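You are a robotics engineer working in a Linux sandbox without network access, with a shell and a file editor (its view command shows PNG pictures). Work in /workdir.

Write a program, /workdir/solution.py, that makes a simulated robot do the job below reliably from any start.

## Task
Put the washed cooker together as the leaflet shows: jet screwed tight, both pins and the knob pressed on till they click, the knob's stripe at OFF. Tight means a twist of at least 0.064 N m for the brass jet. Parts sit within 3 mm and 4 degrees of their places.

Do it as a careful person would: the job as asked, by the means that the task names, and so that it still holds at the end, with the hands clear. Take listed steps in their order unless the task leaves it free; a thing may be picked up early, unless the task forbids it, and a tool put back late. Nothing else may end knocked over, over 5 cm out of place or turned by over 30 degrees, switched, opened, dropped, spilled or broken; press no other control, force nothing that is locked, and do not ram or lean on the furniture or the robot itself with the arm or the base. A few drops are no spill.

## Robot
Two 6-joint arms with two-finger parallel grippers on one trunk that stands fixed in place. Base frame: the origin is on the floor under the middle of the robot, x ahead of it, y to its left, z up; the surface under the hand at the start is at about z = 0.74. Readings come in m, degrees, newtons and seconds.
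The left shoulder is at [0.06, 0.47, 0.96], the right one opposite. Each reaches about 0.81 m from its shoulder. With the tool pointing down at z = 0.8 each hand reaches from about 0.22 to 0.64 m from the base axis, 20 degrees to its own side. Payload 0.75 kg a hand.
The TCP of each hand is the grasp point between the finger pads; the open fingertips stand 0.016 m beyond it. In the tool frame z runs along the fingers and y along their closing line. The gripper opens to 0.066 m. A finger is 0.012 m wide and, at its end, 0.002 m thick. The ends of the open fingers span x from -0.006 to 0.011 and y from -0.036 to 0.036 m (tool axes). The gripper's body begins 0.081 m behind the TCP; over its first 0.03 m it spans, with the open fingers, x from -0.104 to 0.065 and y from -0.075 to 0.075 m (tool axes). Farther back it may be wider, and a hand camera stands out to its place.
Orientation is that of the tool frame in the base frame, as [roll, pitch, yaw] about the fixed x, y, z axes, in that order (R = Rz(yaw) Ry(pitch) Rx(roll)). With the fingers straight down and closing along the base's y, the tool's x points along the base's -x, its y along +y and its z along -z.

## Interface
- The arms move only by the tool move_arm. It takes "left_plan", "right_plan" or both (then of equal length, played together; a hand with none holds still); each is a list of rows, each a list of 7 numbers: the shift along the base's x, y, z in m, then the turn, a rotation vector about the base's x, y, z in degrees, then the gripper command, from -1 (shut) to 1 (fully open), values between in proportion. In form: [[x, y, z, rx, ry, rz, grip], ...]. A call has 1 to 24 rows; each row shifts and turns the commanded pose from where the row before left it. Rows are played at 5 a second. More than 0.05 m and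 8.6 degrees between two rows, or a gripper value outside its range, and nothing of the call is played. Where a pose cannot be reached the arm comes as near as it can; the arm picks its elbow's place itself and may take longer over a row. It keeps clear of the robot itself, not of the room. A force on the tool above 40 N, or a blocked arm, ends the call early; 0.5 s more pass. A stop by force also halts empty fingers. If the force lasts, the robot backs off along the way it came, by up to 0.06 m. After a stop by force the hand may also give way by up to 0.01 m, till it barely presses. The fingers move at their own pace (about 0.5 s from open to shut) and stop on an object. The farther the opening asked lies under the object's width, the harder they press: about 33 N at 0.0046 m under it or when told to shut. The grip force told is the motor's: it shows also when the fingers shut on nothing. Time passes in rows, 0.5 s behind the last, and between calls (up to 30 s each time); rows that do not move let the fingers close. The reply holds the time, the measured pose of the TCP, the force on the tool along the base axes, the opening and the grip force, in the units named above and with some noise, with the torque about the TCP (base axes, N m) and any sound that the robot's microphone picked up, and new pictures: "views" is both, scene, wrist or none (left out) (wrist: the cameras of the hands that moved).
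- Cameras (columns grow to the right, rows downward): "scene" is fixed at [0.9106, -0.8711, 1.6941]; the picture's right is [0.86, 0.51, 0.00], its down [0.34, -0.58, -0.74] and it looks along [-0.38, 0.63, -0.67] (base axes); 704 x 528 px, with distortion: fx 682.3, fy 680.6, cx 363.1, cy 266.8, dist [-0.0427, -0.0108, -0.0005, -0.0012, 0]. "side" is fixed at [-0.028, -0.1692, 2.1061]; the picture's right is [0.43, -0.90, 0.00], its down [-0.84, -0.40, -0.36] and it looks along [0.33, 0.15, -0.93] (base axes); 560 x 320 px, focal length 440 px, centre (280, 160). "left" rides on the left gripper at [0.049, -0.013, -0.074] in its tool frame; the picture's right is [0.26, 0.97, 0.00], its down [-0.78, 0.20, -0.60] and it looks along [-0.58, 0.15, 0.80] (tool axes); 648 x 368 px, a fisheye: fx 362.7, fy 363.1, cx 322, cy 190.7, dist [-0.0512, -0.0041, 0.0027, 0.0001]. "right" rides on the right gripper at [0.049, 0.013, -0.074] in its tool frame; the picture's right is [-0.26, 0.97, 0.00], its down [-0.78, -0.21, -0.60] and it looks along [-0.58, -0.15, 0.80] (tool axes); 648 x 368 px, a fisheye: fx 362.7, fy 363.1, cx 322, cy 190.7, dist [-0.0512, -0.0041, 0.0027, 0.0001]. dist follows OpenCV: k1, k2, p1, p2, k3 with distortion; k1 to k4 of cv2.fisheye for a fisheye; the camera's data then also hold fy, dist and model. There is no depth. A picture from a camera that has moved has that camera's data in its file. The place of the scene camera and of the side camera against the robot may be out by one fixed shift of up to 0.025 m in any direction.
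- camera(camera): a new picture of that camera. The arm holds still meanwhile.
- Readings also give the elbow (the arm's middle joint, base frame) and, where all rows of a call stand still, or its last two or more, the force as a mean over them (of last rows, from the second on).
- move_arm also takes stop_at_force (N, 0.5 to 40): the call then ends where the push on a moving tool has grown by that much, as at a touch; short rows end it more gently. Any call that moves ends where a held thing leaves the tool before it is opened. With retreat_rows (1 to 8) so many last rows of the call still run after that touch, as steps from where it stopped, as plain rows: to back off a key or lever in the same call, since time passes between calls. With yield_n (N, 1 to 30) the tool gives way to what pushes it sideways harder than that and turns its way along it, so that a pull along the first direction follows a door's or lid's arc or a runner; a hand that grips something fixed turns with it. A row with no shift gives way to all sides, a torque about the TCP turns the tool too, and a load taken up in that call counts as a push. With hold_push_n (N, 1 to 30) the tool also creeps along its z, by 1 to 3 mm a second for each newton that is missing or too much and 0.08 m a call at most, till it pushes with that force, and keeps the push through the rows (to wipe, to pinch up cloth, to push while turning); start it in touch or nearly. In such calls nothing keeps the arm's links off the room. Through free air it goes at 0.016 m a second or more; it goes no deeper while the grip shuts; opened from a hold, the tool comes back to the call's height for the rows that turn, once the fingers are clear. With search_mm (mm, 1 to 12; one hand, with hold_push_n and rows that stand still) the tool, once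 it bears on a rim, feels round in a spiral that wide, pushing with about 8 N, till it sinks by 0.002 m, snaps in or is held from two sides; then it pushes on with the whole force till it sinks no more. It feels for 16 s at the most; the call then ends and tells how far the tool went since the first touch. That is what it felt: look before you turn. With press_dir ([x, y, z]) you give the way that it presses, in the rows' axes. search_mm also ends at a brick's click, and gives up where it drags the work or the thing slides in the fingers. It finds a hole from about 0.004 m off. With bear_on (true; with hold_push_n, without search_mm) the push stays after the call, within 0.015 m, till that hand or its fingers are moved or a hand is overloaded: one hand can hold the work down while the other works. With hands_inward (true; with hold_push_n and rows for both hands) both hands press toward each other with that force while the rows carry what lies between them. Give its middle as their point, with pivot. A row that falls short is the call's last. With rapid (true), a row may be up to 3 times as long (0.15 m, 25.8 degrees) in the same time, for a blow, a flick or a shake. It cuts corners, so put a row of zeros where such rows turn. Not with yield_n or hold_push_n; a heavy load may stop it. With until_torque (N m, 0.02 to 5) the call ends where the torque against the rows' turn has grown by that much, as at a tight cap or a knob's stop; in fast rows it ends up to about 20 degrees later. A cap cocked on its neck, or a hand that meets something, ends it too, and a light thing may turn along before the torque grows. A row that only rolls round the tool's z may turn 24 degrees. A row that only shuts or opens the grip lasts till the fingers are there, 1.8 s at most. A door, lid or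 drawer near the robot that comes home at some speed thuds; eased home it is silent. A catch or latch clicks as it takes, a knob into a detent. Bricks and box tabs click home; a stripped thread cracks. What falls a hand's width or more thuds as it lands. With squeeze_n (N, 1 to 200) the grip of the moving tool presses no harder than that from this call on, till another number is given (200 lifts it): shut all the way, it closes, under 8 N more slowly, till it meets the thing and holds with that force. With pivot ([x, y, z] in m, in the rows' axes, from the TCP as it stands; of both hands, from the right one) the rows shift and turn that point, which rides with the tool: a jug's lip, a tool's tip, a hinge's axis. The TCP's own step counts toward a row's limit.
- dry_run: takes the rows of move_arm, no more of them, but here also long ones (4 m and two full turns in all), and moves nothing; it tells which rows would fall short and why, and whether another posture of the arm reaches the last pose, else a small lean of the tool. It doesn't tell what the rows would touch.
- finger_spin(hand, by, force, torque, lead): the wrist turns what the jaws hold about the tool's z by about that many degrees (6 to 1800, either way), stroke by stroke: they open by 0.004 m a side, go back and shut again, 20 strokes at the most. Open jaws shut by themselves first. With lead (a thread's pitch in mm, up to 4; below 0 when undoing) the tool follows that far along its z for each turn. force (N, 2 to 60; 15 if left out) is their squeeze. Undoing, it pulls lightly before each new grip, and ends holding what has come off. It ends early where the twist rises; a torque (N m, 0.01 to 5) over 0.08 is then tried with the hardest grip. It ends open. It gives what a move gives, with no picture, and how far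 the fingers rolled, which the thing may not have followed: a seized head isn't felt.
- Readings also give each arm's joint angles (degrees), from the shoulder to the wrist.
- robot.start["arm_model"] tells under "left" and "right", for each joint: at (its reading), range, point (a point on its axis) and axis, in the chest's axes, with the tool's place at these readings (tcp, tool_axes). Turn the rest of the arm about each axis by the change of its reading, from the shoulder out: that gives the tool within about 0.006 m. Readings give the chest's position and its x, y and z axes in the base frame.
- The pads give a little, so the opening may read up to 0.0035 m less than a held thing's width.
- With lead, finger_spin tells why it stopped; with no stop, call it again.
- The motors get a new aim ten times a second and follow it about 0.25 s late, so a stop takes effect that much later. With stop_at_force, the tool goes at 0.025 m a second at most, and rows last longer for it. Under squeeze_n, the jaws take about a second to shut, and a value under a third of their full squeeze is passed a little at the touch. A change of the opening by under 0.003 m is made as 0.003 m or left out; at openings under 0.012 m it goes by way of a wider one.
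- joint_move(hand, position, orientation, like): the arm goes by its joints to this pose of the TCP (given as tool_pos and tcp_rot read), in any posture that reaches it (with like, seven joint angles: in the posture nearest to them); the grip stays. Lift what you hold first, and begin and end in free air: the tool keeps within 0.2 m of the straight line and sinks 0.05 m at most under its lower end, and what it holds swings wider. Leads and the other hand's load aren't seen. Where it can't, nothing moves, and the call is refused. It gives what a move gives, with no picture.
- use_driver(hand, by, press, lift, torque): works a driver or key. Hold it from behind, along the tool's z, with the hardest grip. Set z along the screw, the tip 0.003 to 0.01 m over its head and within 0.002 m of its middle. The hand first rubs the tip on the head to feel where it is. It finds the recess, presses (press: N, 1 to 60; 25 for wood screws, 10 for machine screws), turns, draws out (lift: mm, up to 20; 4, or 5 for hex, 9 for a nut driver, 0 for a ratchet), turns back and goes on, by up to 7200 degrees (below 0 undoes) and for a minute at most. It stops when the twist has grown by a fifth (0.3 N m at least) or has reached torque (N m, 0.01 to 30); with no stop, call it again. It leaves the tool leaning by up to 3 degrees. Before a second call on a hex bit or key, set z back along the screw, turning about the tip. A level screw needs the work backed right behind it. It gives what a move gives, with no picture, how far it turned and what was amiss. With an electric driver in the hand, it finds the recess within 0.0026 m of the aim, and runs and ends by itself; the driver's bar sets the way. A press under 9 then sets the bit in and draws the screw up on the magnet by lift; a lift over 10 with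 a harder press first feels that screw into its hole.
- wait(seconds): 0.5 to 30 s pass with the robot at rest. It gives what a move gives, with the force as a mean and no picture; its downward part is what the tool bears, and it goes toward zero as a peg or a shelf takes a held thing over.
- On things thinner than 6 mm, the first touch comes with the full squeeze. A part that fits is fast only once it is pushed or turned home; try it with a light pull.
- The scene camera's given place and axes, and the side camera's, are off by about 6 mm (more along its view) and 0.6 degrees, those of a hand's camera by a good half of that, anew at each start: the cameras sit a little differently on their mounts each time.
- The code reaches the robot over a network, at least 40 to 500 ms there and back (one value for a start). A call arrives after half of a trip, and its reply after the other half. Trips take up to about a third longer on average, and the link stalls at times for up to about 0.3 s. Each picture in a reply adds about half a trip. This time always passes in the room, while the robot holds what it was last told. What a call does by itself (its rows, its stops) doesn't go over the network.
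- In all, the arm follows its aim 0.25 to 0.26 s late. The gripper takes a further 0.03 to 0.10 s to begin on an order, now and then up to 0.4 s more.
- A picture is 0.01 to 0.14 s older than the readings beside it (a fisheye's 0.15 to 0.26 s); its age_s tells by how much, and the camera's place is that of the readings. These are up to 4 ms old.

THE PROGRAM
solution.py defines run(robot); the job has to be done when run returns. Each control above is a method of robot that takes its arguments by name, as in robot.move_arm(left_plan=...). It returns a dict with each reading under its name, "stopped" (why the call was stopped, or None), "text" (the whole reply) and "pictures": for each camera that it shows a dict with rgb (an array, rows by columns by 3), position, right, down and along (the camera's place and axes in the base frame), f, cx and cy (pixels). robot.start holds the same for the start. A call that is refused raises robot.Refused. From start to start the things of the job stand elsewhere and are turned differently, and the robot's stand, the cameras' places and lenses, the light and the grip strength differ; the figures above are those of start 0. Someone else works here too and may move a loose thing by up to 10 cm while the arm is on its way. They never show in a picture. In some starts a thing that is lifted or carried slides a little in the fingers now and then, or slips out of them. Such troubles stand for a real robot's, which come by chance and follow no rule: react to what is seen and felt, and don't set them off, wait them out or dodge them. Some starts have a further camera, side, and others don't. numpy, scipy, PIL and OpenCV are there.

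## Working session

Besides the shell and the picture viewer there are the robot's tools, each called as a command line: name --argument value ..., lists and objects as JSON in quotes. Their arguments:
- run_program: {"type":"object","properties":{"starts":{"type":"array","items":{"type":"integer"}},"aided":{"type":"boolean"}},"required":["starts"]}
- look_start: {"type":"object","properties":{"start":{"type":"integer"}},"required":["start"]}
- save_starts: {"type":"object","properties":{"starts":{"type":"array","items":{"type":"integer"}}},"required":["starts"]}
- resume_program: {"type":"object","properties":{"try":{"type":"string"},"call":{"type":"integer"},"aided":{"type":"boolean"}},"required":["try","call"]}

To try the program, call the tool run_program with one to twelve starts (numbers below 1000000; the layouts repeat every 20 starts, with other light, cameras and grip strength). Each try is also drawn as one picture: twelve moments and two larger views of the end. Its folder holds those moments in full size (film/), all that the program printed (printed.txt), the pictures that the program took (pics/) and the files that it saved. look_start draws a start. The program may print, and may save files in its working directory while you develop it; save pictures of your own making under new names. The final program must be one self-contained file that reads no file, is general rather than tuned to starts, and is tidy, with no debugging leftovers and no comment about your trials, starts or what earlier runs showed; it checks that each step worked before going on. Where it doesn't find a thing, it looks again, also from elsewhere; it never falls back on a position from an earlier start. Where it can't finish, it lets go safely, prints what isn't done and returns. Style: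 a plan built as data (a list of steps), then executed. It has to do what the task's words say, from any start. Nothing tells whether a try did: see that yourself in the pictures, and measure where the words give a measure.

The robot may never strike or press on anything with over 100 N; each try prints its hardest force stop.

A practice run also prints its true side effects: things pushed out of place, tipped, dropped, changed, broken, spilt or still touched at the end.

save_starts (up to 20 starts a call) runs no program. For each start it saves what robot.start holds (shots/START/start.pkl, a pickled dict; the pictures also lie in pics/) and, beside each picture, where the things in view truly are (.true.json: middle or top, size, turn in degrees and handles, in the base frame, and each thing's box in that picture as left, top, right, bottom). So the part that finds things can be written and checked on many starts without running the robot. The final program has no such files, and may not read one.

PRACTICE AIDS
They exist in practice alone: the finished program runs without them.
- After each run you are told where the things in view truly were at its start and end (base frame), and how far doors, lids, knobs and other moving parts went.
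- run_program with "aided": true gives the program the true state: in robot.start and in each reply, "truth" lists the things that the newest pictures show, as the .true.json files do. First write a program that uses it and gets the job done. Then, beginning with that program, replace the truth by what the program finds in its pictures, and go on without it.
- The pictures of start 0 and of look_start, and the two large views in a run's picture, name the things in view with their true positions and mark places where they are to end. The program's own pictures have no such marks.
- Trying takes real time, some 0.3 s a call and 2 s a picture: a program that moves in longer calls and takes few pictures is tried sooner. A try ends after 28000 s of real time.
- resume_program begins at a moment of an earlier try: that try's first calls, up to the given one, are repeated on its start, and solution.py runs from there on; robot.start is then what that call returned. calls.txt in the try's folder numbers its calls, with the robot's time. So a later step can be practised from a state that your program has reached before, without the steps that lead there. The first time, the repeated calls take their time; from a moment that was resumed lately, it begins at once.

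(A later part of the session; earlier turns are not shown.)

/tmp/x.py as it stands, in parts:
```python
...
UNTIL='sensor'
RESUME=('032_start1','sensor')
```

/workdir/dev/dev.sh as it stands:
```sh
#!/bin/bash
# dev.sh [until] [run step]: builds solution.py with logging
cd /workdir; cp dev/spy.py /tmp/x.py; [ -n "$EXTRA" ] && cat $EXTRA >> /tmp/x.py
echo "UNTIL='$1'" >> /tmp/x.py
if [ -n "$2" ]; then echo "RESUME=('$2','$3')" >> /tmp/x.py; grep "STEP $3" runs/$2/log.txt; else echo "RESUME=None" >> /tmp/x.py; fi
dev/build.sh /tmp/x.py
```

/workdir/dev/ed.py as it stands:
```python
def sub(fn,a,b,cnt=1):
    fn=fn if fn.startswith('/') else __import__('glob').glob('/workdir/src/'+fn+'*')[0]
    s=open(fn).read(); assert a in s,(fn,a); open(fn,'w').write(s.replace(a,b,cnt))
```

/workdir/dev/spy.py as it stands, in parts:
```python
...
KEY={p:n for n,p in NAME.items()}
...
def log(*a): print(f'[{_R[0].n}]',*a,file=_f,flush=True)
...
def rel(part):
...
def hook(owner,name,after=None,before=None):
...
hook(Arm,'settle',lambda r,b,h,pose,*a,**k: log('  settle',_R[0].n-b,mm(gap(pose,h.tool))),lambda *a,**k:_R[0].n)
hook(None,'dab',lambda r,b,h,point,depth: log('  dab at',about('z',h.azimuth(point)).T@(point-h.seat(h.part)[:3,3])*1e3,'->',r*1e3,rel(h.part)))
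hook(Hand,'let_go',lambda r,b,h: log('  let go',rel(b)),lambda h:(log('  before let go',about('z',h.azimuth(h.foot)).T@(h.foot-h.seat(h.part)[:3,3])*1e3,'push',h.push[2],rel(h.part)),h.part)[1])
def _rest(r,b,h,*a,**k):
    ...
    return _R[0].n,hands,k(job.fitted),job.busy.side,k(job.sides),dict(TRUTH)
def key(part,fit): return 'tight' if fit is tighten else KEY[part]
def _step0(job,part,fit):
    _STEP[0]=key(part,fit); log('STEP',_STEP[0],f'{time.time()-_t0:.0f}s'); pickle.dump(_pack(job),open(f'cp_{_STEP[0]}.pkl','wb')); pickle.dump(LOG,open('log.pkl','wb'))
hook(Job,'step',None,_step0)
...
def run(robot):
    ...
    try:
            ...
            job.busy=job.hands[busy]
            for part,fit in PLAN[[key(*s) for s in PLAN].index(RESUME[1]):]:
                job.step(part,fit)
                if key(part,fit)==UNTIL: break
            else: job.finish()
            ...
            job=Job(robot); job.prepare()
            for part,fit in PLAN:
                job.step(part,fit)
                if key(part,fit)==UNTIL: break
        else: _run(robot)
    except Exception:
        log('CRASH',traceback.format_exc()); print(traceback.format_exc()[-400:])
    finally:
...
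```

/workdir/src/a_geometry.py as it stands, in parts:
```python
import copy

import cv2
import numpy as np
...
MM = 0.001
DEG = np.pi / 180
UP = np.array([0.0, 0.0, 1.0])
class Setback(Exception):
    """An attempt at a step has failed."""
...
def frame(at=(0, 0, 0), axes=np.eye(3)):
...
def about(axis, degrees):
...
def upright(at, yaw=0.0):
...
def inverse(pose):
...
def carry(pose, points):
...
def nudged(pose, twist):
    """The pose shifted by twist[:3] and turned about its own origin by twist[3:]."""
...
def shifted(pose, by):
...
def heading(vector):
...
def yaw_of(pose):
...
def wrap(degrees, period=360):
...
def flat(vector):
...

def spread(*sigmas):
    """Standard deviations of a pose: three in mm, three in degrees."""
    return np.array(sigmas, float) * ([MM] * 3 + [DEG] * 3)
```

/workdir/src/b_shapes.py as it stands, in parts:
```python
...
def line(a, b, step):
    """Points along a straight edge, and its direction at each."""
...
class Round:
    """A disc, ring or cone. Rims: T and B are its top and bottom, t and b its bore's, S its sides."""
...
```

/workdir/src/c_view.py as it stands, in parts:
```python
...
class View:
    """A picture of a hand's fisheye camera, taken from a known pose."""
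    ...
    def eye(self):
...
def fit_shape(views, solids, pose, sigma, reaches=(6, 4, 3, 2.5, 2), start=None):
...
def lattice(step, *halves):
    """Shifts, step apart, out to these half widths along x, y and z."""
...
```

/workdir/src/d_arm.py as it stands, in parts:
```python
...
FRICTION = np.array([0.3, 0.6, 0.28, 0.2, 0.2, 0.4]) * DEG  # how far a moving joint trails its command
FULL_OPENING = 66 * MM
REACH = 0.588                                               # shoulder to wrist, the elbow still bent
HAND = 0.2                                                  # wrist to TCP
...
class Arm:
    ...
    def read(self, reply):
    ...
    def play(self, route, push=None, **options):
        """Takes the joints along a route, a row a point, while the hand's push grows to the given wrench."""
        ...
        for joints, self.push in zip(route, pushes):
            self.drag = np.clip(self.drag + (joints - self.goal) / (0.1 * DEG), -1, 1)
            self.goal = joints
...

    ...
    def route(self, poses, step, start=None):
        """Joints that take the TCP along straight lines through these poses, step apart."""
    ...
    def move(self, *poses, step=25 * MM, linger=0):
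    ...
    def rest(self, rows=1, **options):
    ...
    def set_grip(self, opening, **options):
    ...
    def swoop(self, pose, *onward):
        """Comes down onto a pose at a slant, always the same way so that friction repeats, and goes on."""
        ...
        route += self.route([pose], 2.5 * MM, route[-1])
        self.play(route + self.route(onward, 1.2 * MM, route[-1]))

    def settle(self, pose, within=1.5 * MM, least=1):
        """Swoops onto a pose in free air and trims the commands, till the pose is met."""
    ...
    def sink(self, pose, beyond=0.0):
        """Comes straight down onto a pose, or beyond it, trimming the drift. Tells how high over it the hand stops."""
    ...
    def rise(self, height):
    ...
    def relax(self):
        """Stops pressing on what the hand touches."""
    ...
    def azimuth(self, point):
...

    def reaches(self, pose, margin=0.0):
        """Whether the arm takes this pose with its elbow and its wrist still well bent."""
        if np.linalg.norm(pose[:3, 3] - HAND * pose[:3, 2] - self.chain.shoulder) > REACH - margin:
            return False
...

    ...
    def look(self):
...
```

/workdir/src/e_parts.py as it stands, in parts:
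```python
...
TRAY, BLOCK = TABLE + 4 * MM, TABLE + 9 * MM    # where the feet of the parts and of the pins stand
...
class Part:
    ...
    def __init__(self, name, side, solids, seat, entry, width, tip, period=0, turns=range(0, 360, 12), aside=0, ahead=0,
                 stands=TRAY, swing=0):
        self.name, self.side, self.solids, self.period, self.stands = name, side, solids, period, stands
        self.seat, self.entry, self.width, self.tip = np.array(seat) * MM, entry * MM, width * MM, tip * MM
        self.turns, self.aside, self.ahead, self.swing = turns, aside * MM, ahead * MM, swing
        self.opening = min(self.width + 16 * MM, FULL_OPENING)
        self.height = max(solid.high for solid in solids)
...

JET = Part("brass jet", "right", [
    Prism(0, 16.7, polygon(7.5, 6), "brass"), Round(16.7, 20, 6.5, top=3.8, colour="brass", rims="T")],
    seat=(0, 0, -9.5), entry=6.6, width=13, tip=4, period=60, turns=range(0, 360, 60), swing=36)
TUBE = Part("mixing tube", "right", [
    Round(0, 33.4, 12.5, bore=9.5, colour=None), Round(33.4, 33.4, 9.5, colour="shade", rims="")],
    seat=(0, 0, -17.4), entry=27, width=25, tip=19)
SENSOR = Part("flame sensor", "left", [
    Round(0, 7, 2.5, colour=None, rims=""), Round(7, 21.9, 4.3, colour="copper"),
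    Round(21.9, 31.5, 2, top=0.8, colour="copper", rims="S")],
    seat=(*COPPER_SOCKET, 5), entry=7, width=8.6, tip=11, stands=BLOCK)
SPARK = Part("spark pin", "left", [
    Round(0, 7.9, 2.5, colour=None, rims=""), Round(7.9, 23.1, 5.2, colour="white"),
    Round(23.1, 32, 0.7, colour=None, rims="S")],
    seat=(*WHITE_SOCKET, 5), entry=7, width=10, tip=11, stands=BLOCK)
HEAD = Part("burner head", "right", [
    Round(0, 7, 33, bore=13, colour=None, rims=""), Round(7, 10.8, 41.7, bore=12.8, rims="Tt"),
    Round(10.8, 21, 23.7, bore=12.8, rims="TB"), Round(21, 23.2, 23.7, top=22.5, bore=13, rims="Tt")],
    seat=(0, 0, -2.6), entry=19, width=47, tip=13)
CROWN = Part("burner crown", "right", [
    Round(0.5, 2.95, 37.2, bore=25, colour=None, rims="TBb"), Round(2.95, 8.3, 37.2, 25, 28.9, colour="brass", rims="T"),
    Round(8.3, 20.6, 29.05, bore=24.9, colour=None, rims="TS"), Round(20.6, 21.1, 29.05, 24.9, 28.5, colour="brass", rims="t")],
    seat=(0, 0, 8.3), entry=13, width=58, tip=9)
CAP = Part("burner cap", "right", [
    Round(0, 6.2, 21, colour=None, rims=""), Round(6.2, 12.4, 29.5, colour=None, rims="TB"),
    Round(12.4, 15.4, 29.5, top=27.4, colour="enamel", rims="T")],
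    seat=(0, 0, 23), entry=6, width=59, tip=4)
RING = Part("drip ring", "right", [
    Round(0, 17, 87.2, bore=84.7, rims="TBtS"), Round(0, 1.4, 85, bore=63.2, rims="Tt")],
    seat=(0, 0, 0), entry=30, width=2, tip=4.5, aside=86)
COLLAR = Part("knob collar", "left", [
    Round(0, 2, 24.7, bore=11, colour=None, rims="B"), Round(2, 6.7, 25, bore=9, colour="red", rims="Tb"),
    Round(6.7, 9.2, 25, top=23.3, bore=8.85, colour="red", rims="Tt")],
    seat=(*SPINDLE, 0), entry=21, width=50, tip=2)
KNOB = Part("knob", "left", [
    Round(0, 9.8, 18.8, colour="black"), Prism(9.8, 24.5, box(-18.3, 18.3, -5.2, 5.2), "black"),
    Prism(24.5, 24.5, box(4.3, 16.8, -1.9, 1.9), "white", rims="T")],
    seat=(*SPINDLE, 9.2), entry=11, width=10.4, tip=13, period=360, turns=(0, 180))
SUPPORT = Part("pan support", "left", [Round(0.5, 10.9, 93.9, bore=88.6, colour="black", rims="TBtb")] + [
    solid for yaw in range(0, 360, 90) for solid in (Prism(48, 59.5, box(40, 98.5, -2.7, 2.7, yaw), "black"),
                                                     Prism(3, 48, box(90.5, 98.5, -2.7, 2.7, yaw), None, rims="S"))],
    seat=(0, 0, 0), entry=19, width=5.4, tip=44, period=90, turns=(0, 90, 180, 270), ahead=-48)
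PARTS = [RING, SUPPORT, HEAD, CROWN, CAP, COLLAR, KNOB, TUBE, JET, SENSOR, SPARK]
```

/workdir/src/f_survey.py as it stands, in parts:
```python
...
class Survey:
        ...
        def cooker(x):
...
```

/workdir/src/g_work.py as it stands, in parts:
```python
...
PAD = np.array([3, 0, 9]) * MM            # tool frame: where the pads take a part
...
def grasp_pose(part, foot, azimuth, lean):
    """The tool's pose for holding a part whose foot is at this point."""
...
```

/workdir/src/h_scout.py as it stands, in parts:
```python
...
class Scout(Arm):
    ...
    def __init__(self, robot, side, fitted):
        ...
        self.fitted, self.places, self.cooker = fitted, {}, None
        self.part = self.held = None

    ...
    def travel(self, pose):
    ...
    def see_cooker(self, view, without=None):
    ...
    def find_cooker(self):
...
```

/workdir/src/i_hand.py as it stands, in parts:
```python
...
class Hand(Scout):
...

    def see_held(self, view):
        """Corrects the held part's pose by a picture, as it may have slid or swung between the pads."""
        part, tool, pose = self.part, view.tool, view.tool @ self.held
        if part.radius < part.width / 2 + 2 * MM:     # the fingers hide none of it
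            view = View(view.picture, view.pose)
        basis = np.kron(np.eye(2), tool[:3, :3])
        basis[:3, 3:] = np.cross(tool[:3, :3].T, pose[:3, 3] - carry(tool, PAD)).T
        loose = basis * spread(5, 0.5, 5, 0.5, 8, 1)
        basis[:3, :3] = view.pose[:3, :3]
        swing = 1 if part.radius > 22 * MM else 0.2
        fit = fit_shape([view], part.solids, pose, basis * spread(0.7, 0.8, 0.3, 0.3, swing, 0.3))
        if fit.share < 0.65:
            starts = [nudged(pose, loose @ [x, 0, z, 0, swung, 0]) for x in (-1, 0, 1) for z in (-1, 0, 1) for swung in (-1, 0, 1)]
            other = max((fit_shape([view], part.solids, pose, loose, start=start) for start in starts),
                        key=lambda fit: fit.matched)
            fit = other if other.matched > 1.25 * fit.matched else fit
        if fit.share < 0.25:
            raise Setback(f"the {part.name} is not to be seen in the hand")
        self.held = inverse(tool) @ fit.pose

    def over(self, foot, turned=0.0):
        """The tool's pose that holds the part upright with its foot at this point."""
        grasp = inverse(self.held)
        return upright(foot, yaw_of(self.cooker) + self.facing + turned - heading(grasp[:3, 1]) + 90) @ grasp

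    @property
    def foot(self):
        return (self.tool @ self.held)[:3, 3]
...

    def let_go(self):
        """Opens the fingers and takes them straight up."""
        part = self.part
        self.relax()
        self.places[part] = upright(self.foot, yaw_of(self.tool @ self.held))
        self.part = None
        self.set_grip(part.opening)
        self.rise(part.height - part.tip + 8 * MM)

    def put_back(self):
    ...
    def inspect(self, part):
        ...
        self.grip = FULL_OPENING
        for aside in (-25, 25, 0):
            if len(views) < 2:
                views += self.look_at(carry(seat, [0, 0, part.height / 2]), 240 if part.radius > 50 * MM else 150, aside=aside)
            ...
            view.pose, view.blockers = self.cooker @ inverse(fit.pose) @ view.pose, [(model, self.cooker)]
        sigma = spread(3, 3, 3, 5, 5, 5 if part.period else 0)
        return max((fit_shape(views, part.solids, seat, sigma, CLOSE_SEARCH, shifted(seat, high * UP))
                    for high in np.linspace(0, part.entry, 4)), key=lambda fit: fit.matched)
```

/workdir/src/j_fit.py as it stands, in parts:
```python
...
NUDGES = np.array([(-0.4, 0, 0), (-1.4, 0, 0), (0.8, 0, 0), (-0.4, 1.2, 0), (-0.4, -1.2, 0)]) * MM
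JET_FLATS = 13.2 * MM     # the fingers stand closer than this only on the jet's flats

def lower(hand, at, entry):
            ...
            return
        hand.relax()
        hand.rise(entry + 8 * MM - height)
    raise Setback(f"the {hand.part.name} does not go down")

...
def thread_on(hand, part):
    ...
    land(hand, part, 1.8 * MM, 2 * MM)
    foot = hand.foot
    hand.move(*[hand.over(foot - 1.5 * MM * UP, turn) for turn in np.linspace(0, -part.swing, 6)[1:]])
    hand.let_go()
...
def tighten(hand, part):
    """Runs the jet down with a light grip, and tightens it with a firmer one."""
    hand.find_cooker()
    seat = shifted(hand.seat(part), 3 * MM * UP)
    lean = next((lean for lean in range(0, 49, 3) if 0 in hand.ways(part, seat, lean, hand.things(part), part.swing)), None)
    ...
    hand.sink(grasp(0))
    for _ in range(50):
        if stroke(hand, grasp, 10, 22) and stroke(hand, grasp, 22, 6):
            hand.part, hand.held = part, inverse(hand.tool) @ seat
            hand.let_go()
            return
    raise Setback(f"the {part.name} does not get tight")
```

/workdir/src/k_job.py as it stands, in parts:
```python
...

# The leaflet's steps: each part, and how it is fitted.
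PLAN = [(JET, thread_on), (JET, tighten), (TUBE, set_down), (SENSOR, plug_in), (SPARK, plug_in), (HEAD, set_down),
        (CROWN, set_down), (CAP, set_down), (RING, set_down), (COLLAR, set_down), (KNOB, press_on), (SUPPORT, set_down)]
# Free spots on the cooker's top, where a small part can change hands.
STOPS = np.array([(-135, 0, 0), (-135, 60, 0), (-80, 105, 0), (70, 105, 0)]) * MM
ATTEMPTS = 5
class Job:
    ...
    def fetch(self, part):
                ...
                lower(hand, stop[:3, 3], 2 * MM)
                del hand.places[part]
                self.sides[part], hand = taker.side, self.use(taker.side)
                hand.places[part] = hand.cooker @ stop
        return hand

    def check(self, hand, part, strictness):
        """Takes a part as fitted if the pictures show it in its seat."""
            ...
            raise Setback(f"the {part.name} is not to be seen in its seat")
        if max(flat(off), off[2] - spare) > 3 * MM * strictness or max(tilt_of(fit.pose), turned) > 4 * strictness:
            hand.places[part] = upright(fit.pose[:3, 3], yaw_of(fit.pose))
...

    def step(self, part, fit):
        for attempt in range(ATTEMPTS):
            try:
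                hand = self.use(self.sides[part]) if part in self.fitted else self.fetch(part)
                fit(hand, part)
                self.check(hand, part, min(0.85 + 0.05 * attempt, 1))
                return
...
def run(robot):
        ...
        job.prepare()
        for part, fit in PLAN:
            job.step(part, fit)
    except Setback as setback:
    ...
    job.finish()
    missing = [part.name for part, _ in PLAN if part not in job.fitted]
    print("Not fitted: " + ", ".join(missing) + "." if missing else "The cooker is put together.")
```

```bash
cd /workdir/dev
python3 - <<'EOF'
from ed import sub
sub('a_','''def spread(*sigmas):
    """Standard deviations of a pose: three in mm, three in degrees."""
    return np.array(sigmas, float) * ([MM] * 3 + [DEG] * 3)
''','''def spread(*sigmas):
    """Standard deviations of a pose: three in mm, three in degrees."""
    return np.array(sigmas, float) * ([MM] * 3 + [DEG] * 3)


def hinged(pose, point, shift_axes, turn_axes):
    """The six twists of a pose that shift it along some axes and turn it about others through a point."""
    return np.block([[shift_axes, np.cross(turn_axes.T, pose[:3, 3] - point).T], [np.zeros((3, 3)), turn_axes]])
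''')
sub('d_','''FULL_OPENING = 66''','''FADE = np.array([0.5, 1, 1, 1, 1, 1])                       # the soft waist loses that lead when it stops
FULL_OPENING = 66''')
sub('d_','np.clip(self.drag + (joints','np.clip(FADE * self.drag + (joints')
sub('d_','self.play(route + self.route(onward, 1.2 * MM, route[-1]))','self.play(route + (self.route(onward, 1.2 * MM, route[-1]) or route[-1:] * 2))')
sub('e_','''    Round(0, 7, 2.5, colour=None, rims=""), Round(7, 21.9, 4.3, colour="copper"),
    Round(21.9, 31.5, 2, top=0.8, colour="copper", rims="S")],''','''    Round(0, 7.2, 2.5, colour=None, rims="BS"), Round(7.2, 22.7, 4.3, colour="copper"),
    Round(22.7, 32, 2.1, top=1.1, colour="copper", rims="S")],''')
sub('e_','''    Round(0, 7.9, 2.5, colour=None, rims=""), Round(7.9, 23.1, 5.2, colour="white"),
    Round(23.1, 32,''','''    Round(0, 7.9, 2.5, colour=None, rims="BS"), Round(7.9, 23.3, 5.25, colour="white"),
    Round(23.3, 32,''')
sub('e_','stands=TRAY, swing=0):','stands=TRAY, swing=0, play=3):')
sub('e_','''        self.turns, self.aside, self.ahead, self.swing = turns, aside * MM, ahead * MM, swing
''','''        self.turns, self.aside, self.ahead, self.swing, self.play = turns, aside * MM, ahead * MM, swing, play
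''')
sub('e_','tip=11, stands=BLOCK)','tip=11, stands=BLOCK, play=0.3)',2)
s=open('/workdir/src/i_hand.py').read()
a=s.index('    def see_held'); b=s.index('    @property\n    def foot')
s=s[:a]+'''    def see_held(self, view):
        """Corrects the held part's pose by a picture, as it may have slid or swung between the pads."""
        part, tool, pose = self.part, view.tool, view.tool @ self.held
        if part.radius < part.width / 2 + 2 * MM:     # the fingers hide none of it
            view = View(view.picture, view.pose)
        swing = 4 if self.bumped else 1 if part.radius > 22 * MM else 0.2
        snug = hinged(pose, carry(tool, PAD), view.pose[:3, :3], tool[:3, :3]) * spread(0.7, 0.7, 0.3, 0.3, swing, 0.3)
        fit = fit_shape([view], part.solids, pose, snug)
        if fit.share < 0.65:
            loose = hinged(pose, carry(tool, PAD), np.eye(3), tool[:3, :3]) * spread(0.7, 0.7, 4, 0.5, 8, 1)
            starts = [nudged(pose, loose @ [0, 0, slid, 0, swung, 0]) for slid in range(-2, 2) for swung in range(-2, 3)]
            other = max((fit_shape([view], part.solids, pose, loose, start=start) for start in starts),
                        key=lambda fit: fit.share)
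            fit = other if other.share > 1.25 * fit.share else fit
        if fit.share < 0.25:
            raise Setback(f"the {part.name} is not to be seen in the hand")
        self.held, self.bumped = inverse(tool) @ fit.pose, False

    def over(self, foot, turned=0.0):
        """The tool's pose that holds the part with its foot at this point, as upright as the arm's reach allows."""
        grasp = inverse(self.held)
        facing = upright(foot, yaw_of(self.cooker) + self.facing + turned)
        poses = [facing @ frame(axes=about("y", -tilt) @ about("z", 90 - heading(grasp[:3, 1]))) @ grasp for tilt in range(0, 15, 2)]
        return next((pose for pose in poses if self.stretch(pose) < REACH + 6 * MM), poses[0])

'''+s[b:]
s=s.replace('''        sigma = spread(3, 3, 3, 5, 5, 5 if part.period else 0)
''','''        sigma = hinged(seat, carry(seat, part.entry * UP) if part.play < 1 else seat[:3, 3], np.eye(3), np.eye(3))
        sigma *= spread(part.play, part.play, part.play, 5, 5, 5 if part.period else 0)
''').replace('for aside in (-25, 25, 0):\n            if len(views) < 2:','for aside in (-35, 35, 0, -18, 18):\n            if len(views) < (3 if part.play < 1 else 2):')
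open('/workdir/src/i_hand.py','w').write(s)
sub('h_','self.part = self.held = None','self.part, self.held, self.bumped = None, None, False')
sub('d_','''    def reaches(self, pose, margin=0.0):
        """Whether the arm takes this pose with its elbow and its wrist still well bent."""
        if np.linalg.norm(pose[:3, 3] - HAND * pose[:3, 2] - self.chain.shoulder) > REACH - margin:''','''    def stretch(self, pose):
        return np.linalg.norm(pose[:3, 3] - HAND * pose[:3, 2] - self.chain.shoulder)

    def reaches(self, pose, margin=0.0):
        """Whether the arm takes this pose with its elbow and its wrist still well bent."""
        if self.stretch(pose) > REACH - margin:''')
s=open('/workdir/src/j_fit.py').read()
a=s.index('def dab'); b=s.index('    foot = hand.foot\n    hand.move(*[hand.over')
s=s[:a]+'''def dab(hand, point):
    """Swoops the held part's foot onto a point and bears on it. Gives where the foot ends: out, left, up."""
    axes = about("z", hand.azimuth(point))
    hand.swoop(hand.over(point + 0.3 * MM * UP), hand.over(point - DAB * UP))
    if flat(hand.foot - point) < 2.2 * MM:
        hand.rest(3, push=np.r_[-4 * UP, 0, 0, 0])
    return axes.T @ (hand.foot - point)


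def clicked(hand):
    return "snap" in hand.heard or "click" in hand.heard


def land(hand, part):
    """Gets the held part to sink into its narrow mate, searching round the spot while it stays on the rim."""
    grid = lattice(0.25, 3, 3, 0)
    belief = np.exp(-(((grid + [0.25, 0, 0]) / [1, 0.7, 1]) ** 2).sum(1) / 2)
    catches = np.exp(-((grid[:, None] - grid) ** 2).sum(2) / 0.9 ** 2)
    for attempt in range(12):
        mouth = hand.bring(part.seat, part.entry + 15 * MM) + part.entry * UP
        hand.settle(hand.over(mouth + 3 * MM * UP), 0.9 * MM, 1 if attempt else 3)
        axes, aim = about("z", hand.azimuth(mouth)), grid[(catches @ belief).argmax()] * MM
        hand.heard = ""
        miss = dab(hand, mouth + axes @ aim) + aim
        if miss[2] < -2.2 * MM or clicked(hand):
            return
        for slid in (0, 1):
            belief *= 1 - 0.7 * np.exp(-(np.linalg.norm((grid - miss / MM + [slid, 0, 0])[:, :2], axis=1) / 0.9) ** 4)
        hand.back_off(8 * MM)
    raise Setback(f"the {part.name} does not find its seat")


def set_down(hand, part):
    lower(hand, part.seat, part.entry)


def press_on(hand, part):
    """Sets the part into its mate and pushes, harder and harder, till it clicks."""
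    land(hand, part)
    hand.play(hand.route([shifted(hand.aim, (DAB - part.entry) * UP)], 2 * MM), hand.push)
    height = hand.foot[2]
    for force in range(6, 34, 3):
        if clicked(hand):
            hand.let_go()
            return
        if hand.foot[2] < height - part.entry - 2 * MM:
            break
        hand.rest(2, push=np.r_[-force * UP, 0, 0, 0])
    hand.back_off(part.entry + 5 * MM)
    raise Setback(f"the {part.name} does not click")


def reach_for(hand, part, seat):
    """Brings the open fingers round a part on the cooker. Gives the tool's pose for each turn from there."""
    things = hand.things(part)
    options = [(lean + cost, lean, turn) for lean in range(0, 49, 3)
               for turn, cost in hand.ways(part, seat, lean, things, part.swing).items()
               if abs(wrap(yaw_of(seat) + turn - hand.azimuth(seat[:3, 3]))) < 25]
    if not options:
        raise Setback(f"the {part.name} is out of reach")
    _, lean, turn = min(options)

    def grasp(more):
        return grasp_pose(part, seat[:3, 3], yaw_of(seat) + turn + more, lean)

    hand.grip, above = part.opening, (part.height - part.tip + 4 * MM) * UP
    hand.travel(shifted(grasp(0), above + 15 * MM * UP))
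    hand.rest()
    hand.see_cooker(hand.look())
    seat = shifted(seat, (hand.seat(part)[:3, 3] - seat[:3, 3]) * [1, 1, 0])
    hand.settle(shifted(grasp(0), above), 0.8 * MM)
    if hand.sink(grasp(0)) > 3 * MM:
        raise Setback(f"the fingers met something beside the {part.name}")
    return grasp


def straighten(hand, part):
    """A pin has play in its socket and stays as it is left. A pinch sets it upright along the fingers' closing line."""
    reach_for(hand, part, hand.seat(part))
    hand.relax()
    hand.set_grip(0, squeeze_n=200)
    hand.rest(2)
    hand.leave(part)


def thread_on(hand, part):
    """Sets the jet on its stud and turns it into the thread."""
    land(hand, part)
'''+s[b:]
a=s.index('    hand.find_cooker()\n    seat = shifted'); b=s.index('    for _ in range(50):')
s=s[:a]+'    grasp = reach_for(hand, part, shifted(hand.seat(part), 3 * MM * UP))\n'+s[b:]
s=s.replace('''            hand.part, hand.held = part, inverse(hand.tool) @ seat
            hand.let_go()
''','''            hand.leave(part)
''').replace('''        hand.relax()
        hand.rise(entry + 8 * MM - height)
''','''        hand.back_off(entry + 8 * MM - height)
''').replace('JET_FLATS = 13.2 * MM     #','DAB = 4.5 * MM            # how far below its first touch a part is aimed\nJET_FLATS = 13.2 * MM     #')
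open('/workdir/src/j_fit.py','w').write(s)
sub('i_','''    def let_go(self):
        """Opens the fingers and takes them straight up."""
        part = self.part
        self.relax()
        self.places[part] = upright(self.foot, yaw_of(self.tool @ self.held))
        self.part = None
        self.set_grip(part.opening)
        self.rise(part.height - part.tip + 8 * MM)
''','''    def back_off(self, height):
        self.bumped = True
        self.relax()
        self.rise(height)

    def leave(self, part):
        """Opens the fingers and takes them straight up."""
        self.relax()
        self.set_grip(part.opening)
        self.rise(part.height - part.tip + 8 * MM)

    def let_go(self):
        part, self.part = self.part, None
        self.places[part] = upright(self.foot, yaw_of(self.tool @ self.held))
        self.leave(part)
''')
s=open('/workdir/src/k_job.py').read()
a=s.index('# The leaflet'); b=s.index('# Free spots')
s=s[:a]+'''Step = namedtuple("Step", "action part tilt hands", defaults=(4, None))
# The leaflet's steps. tilt is what a step may leave; hands take turns at a part that is on the cooker already.
PLAN = [
    Step(thread_on, JET),
    Step(tighten, JET, hands=["right"]),
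    Step(set_down, TUBE),
    Step(press_on, SENSOR, tilt=15),
    Step(press_on, SPARK, tilt=15),
    Step(straighten, SENSOR, hands=["right", "left"]),
    Step(straighten, SPARK, hands=["right", "left"]),
    Step(set_down, HEAD),
    Step(set_down, CROWN),
    Step(set_down, CAP),
    Step(set_down, RING),
    Step(set_down, COLLAR),
    Step(press_on, KNOB),
    Step(set_down, SUPPORT)]
'''+s[b:]
s=s.replace('''    def check(self, hand, part, strictness):''','''    def check(self, hand, part, tilt, strictness):''').replace('> 4 * strictness','> tilt * strictness').replace("        del hand.places[part]\n\n    def step","        hand.places.pop(part, None)\n\n    def step")
s=s.replace('''    def step(self, part, fit):
        for attempt in range(ATTEMPTS):
            try:
                hand = self.use(self.sides[part]) if part in self.fitted else self.fetch(part)
                fit(hand, part)
                self.check(hand, part, min''','''    def step(self, action, part, tilt, hands):
        for attempt in range(ATTEMPTS):
            try:
                hand = self.use(hands[attempt % len(hands)]) if hands else self.fetch(part)
                action(hand, part)
                self.check(hand, part, tilt, min''').replace('''        for part, fit in PLAN:
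            job.step(part, fit)''','''        for step in PLAN:
            job.step(*step)''').replace('[part.name for part, _ in PLAN if part not in job.fitted]','[part.name for part in PARTS if part not in job.fitted]')
open('/workdir/src/k_job.py','w').write(s)
sub('a_','import copy\n','import copy\nfrom collections import namedtuple\n')
S='/workdir/dev/spy.py'
sub(S,"hook(None,'dab',lambda r,b,h,point,depth:","hook(None,'dab',lambda r,b,h,point:")
sub(S,"def key(part,fit): return 'tight' if fit is tighten else KEY[part]\ndef _step0(job,part,fit):","def key(step): return KEY[step[1]]+({'tighten':'T','straighten':'S','review':'R'}.get(step[0].__name__,''))\ndef _step0(job,*step):")
sub(S,"_STEP[0]=key(part,fit);","_STEP[0]=key(step);")
sub(S,'''            for part,fit in PLAN[[key(*s) for s in PLAN].index(RESUME[1]):]:
                job.step(part,fit)
                if key(part,fit)==UNTIL: break''','''            for step in PLAN[[key(s) for s in PLAN].index(RESUME[1]):]:
                job.step(*step)
                if key(step)==UNTIL: break''')
sub(S,'''            for part,fit in PLAN:
                job.step(part,fit)
                if key(part,fit)==UNTIL: break''','''            for step in PLAN:
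                job.step(*step)
                if key(step)==UNTIL: break''')
sub(S,"print(traceback.format_exc()[-400:])","print(traceback.format_exc()[-120:])")
sub(S,"hook(Hand,'let_go',lambda r,b,h: log('  let go',rel(b)),lambda h:(log('  before let go',about('z',h.azimuth(h.foot)).T@(h.foot-h.seat(h.part)[:3,3])*1e3,'push',h.push[2],rel(h.part)),h.part)[1])",
"hook(Hand,'let_go',None,lambda h:log('  before let go',about('z',h.azimuth(h.foot)).T@(h.foot-h.seat(h.part)[:3,3])*1e3,'push',h.push[2]))\nhook(Hand,'leave',lambda r,b,h,p: log('  left',b,'->',rel(p)),lambda h,p:rel(p))")
EOF
./dev.sh
```

```text
1699 solution.py
```

run_program --starts '[1,2,3]' --aided true

```text
start 1: the program ran to its end; ended at 5780 s after 2708 calls; force stops 0; side effects: none; picture: runs/034_start1/film.png
truly, at the start (base frame, m): spare cooker body middle [0.49, 0.025, 0.785], turned -90.0 degrees; mixing tube middle [0.657, -0.379, 0.761], turned 32.0 degrees; burner head middle [0.409, -0.191, 0.755], turned -91.0 degrees; brass burner crown middle [0.408, -0.293, 0.754], turned -91.0 degrees; burner cap middle [0.46, -0.379, 0.751], turned -91.0 degrees; drip ring middle [0.578, -0.243, 0.753], turned -91.0 degrees; spare pan support middle [0.531, 0.356, 0.774], turned 14.0 degrees; knob collar middle [0.373, 0.41, 0.748], turned -88.0 degrees; brass jet middle [0.545, -0.382, 0.754], turned 89.0 degrees; spare cooker knob middle [0.376, 0.336, 0.756], turned -88.0 degrees; spark pin middle [0.38, 0.227, 0.765], turned 92.0 degrees; flame sensor middle [0.379, 0.267, 0.765], turned 92.0 degrees; pin block middle [0.379, 0.247, 0.75], turned -88.0 degrees; pan support tray middle [0.494, 0.327, 0.747], turned -88.0 degrees; burner tray middle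 [0.516, -0.278, 0.747], turned -91.0 degrees
truly, at the end (base frame, m): spare cooker body middle [0.492, 0.024, 0.785], turned -90.0 degrees; mixing tube middle [0.657, -0.379, 0.761], turned 32.0 degrees; burner head middle [0.409, -0.191, 0.755], turned -91.0 degrees; brass burner crown middle [0.408, -0.293, 0.754], turned -91.0 degrees; burner cap middle [0.46, -0.379, 0.751], turned -91.0 degrees; drip ring middle [0.578, -0.243, 0.753], turned -91.0 degrees; spare pan support middle [0.531, 0.356, 0.774], turned 14.0 degrees; knob collar middle [0.373, 0.41, 0.748], turned -88.0 degrees; brass jet middle [0.517, 0.024, 0.81], turned 74.0 degrees; spare cooker knob middle [0.376, 0.336, 0.756], turned -88.0 degrees; spark pin middle [0.38, 0.227, 0.765], turned 92.0 degrees; flame sensor middle [0.379, 0.267, 0.765], turned 92.0 degrees; pin block middle [0.379, 0.247, 0.75], turned -88.0 degrees; pan support tray middle [0.494, 0.327, 0.747], turned -88.0 degrees; burner tray middle [0.516, -0.278, 0.747], turned -91.0 degrees
brass jet: the brass jet does not get tight
brass jet: the brass jet does not get tight
brass jet: the brass jet does not get tight
brass jet: the brass jet does not get tight
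brass jet: the brass jet does not get tight
Stopped: the brass jet could not be fitted.
Not fitted: drip ring, pan support, burner head, burner crown, burner cap, knob collar, knob, mixing tube, flame sensor, spark pin.

start 2: the program ran to its end; ended at 2353 s after 1363 calls; force stops 0; side effects: none; picture: runs/034_start2/film.png
truly, at the start (base frame, m): spare cooker body middle [0.41, -0.058, 0.785], turned -90.0 degrees; mixing tube middle [0.52, -0.479, 0.761], turned -89.0 degrees; burner head middle [0.299, -0.293, 0.755], turned -89.0 degrees; brass burner crown middle [0.3, -0.395, 0.754], turned -89.0 degrees; burner cap middle [0.355, -0.48, 0.751], turned -89.0 degrees; drip ring middle [0.47, -0.341, 0.753], turned -89.0 degrees; spare pan support middle [0.446, 0.259, 0.774], turned 165.0 degrees; knob collar middle [0.283, 0.327, 0.748], turned -89.0 degrees; brass jet middle [0.44, -0.48, 0.754], turned 91.0 degrees; spare cooker knob middle [0.284, 0.253, 0.756], turned -89.0 degrees; spark pin middle [0.286, 0.144, 0.765], turned 91.0 degrees; flame sensor middle [0.285, 0.184, 0.765], turned 91.0 degrees; pin block middle [0.285, 0.164, 0.75], turned -89.0 degrees; burner tray middle [0.408, -0.378, 0.747], turned -89.0 degrees; pan support tray middle [0.402, 0.24, 0.747], turned -89.0 degrees; cooker leaflet middle [0.704, -0.139, 0.873], turned -85.0 degrees
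truly, at the end (base frame, m): spare cooker body middle [0.41, -0.058, 0.785], turned -90.0 degrees; burner head middle [0.435, -0.057, 0.818], turned -73.0 degrees; brass burner crown middle [0.435, -0.057, 0.828], turned -40.0 degrees; burner cap middle [0.435, -0.057, 0.84], turned 20.0 degrees; drip ring middle [0.434, -0.058, 0.819], turned -88.0 degrees; spare pan support middle [0.434, -0.059, 0.84], turned 89.0 degrees; knob collar middle [0.304, -0.146, 0.815], turned -79.0 degrees; spare cooker knob middle [0.304, -0.146, 0.832], turned -90.0 degrees; spark pin middle [0.399, -0.022, 0.831], turned 89.0 degrees; flame sensor middle [0.397, -0.095, 0.83], turned 43.0 degrees; burner tray middle [0.408, -0.378, 0.747], turned -89.0 degrees; pan support tray middle [0.402, 0.24, 0.747], turned -89.0 degrees; pin block middle [0.285, 0.166, 0.75], turned -92.0 degrees; blue t-shirt middle [0.463, 0.699, 0.772], its own corners (two of the hem, then the upper outer ends) [[0.384, 0.695, 0.741], [0.456, 0.703, 0.741], [0.512, 0.601, 0.741], [0.408, 0.776, 0.741]], the middle of its top edge [0.547, 0.677, 0.745], 20% lying open
brass jet: the brass jet does not get tight
The cooker is put together.

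start 3: the program ran to its end; ended at 2556 s after 1589 calls; force stops 0; side effects: none; picture: runs/034_start3/film.png
truly, at the start (base frame, m): spare cooker body middle [0.45, -0.029, 0.785], turned -88.0 degrees; mixing tube middle [0.574, -0.439, 0.761], turned -129.0 degrees; burner head middle [0.337, -0.257, 0.755], turned -88.0 degrees; brass burner crown middle [0.34, -0.359, 0.754], turned -88.0 degrees; burner cap middle [0.396, -0.442, 0.751], turned -88.0 degrees; drip ring middle [0.508, -0.301, 0.753], turned -88.0 degrees; spare pan support middle [0.498, 0.29, 0.774], turned 12.0 degrees; knob collar middle [0.325, 0.351, 0.748], turned -20.0 degrees; brass jet middle [0.481, -0.441, 0.754], turned 92.0 degrees; spare cooker knob middle [0.337, 0.287, 0.756], turned -88.0 degrees; spark pin middle [0.341, 0.178, 0.765], turned 92.0 degrees; flame sensor middle [0.339, 0.218, 0.765], turned 92.0 degrees; pin block middle [0.34, 0.198, 0.75], turned -88.0 degrees; pan support tray middle [0.456, 0.277, 0.747], turned -88.0 degrees; burner tray middle [0.448, -0.339, 0.747], turned -88.0 degrees
truly, at the end (base frame, m): spare cooker body middle [0.45, -0.029, 0.785], turned -88.0 degrees; mixing tube middle [0.475, -0.029, 0.809], turned -80.0 degrees; burner head middle [0.475, -0.029, 0.818], turned -73.0 degrees; brass burner crown middle [0.475, -0.029, 0.828], turned -109.0 degrees; burner cap middle [0.475, -0.029, 0.84], turned 13.0 degrees; drip ring middle [0.476, -0.028, 0.819], turned -74.0 degrees; spare pan support middle [0.477, -0.028, 0.84], turned -88.0 degrees; knob collar middle [0.348, -0.121, 0.815], turned -42.0 degrees; spare cooker knob middle [0.348, -0.121, 0.832], turned -88.0 degrees; spark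 pin middle [0.437, 0.007, 0.831], turned 94.0 degrees; flame sensor middle [0.44, -0.067, 0.831], turned 111.0 degrees; burner tray middle [0.448, -0.339, 0.747], turned -88.0 degrees; pan support tray middle [0.456, 0.277, 0.747], turned -88.0 degrees; pin block middle [0.34, 0.201, 0.75], turned -89.0 degrees; blue t-shirt middle [0.513, 0.749, 0.772], its own corners (two of the hem, then the upper outer ends) [[0.434, 0.745, 0.741], [0.506, 0.753, 0.741], [0.562, 0.651, 0.741], [0.458, 0.826, 0.741]], the middle of its top edge [0.597, 0.727, 0.745], 20% lying open
brass jet: the brass jet does not get tight
burner cap: the burner cap has been moved
pan support: the pan support does not go down
pan support: the pan support does not go down
pan support: the pan support does not go down
pan support: the pan support does not go down
The cooker is put together.
```

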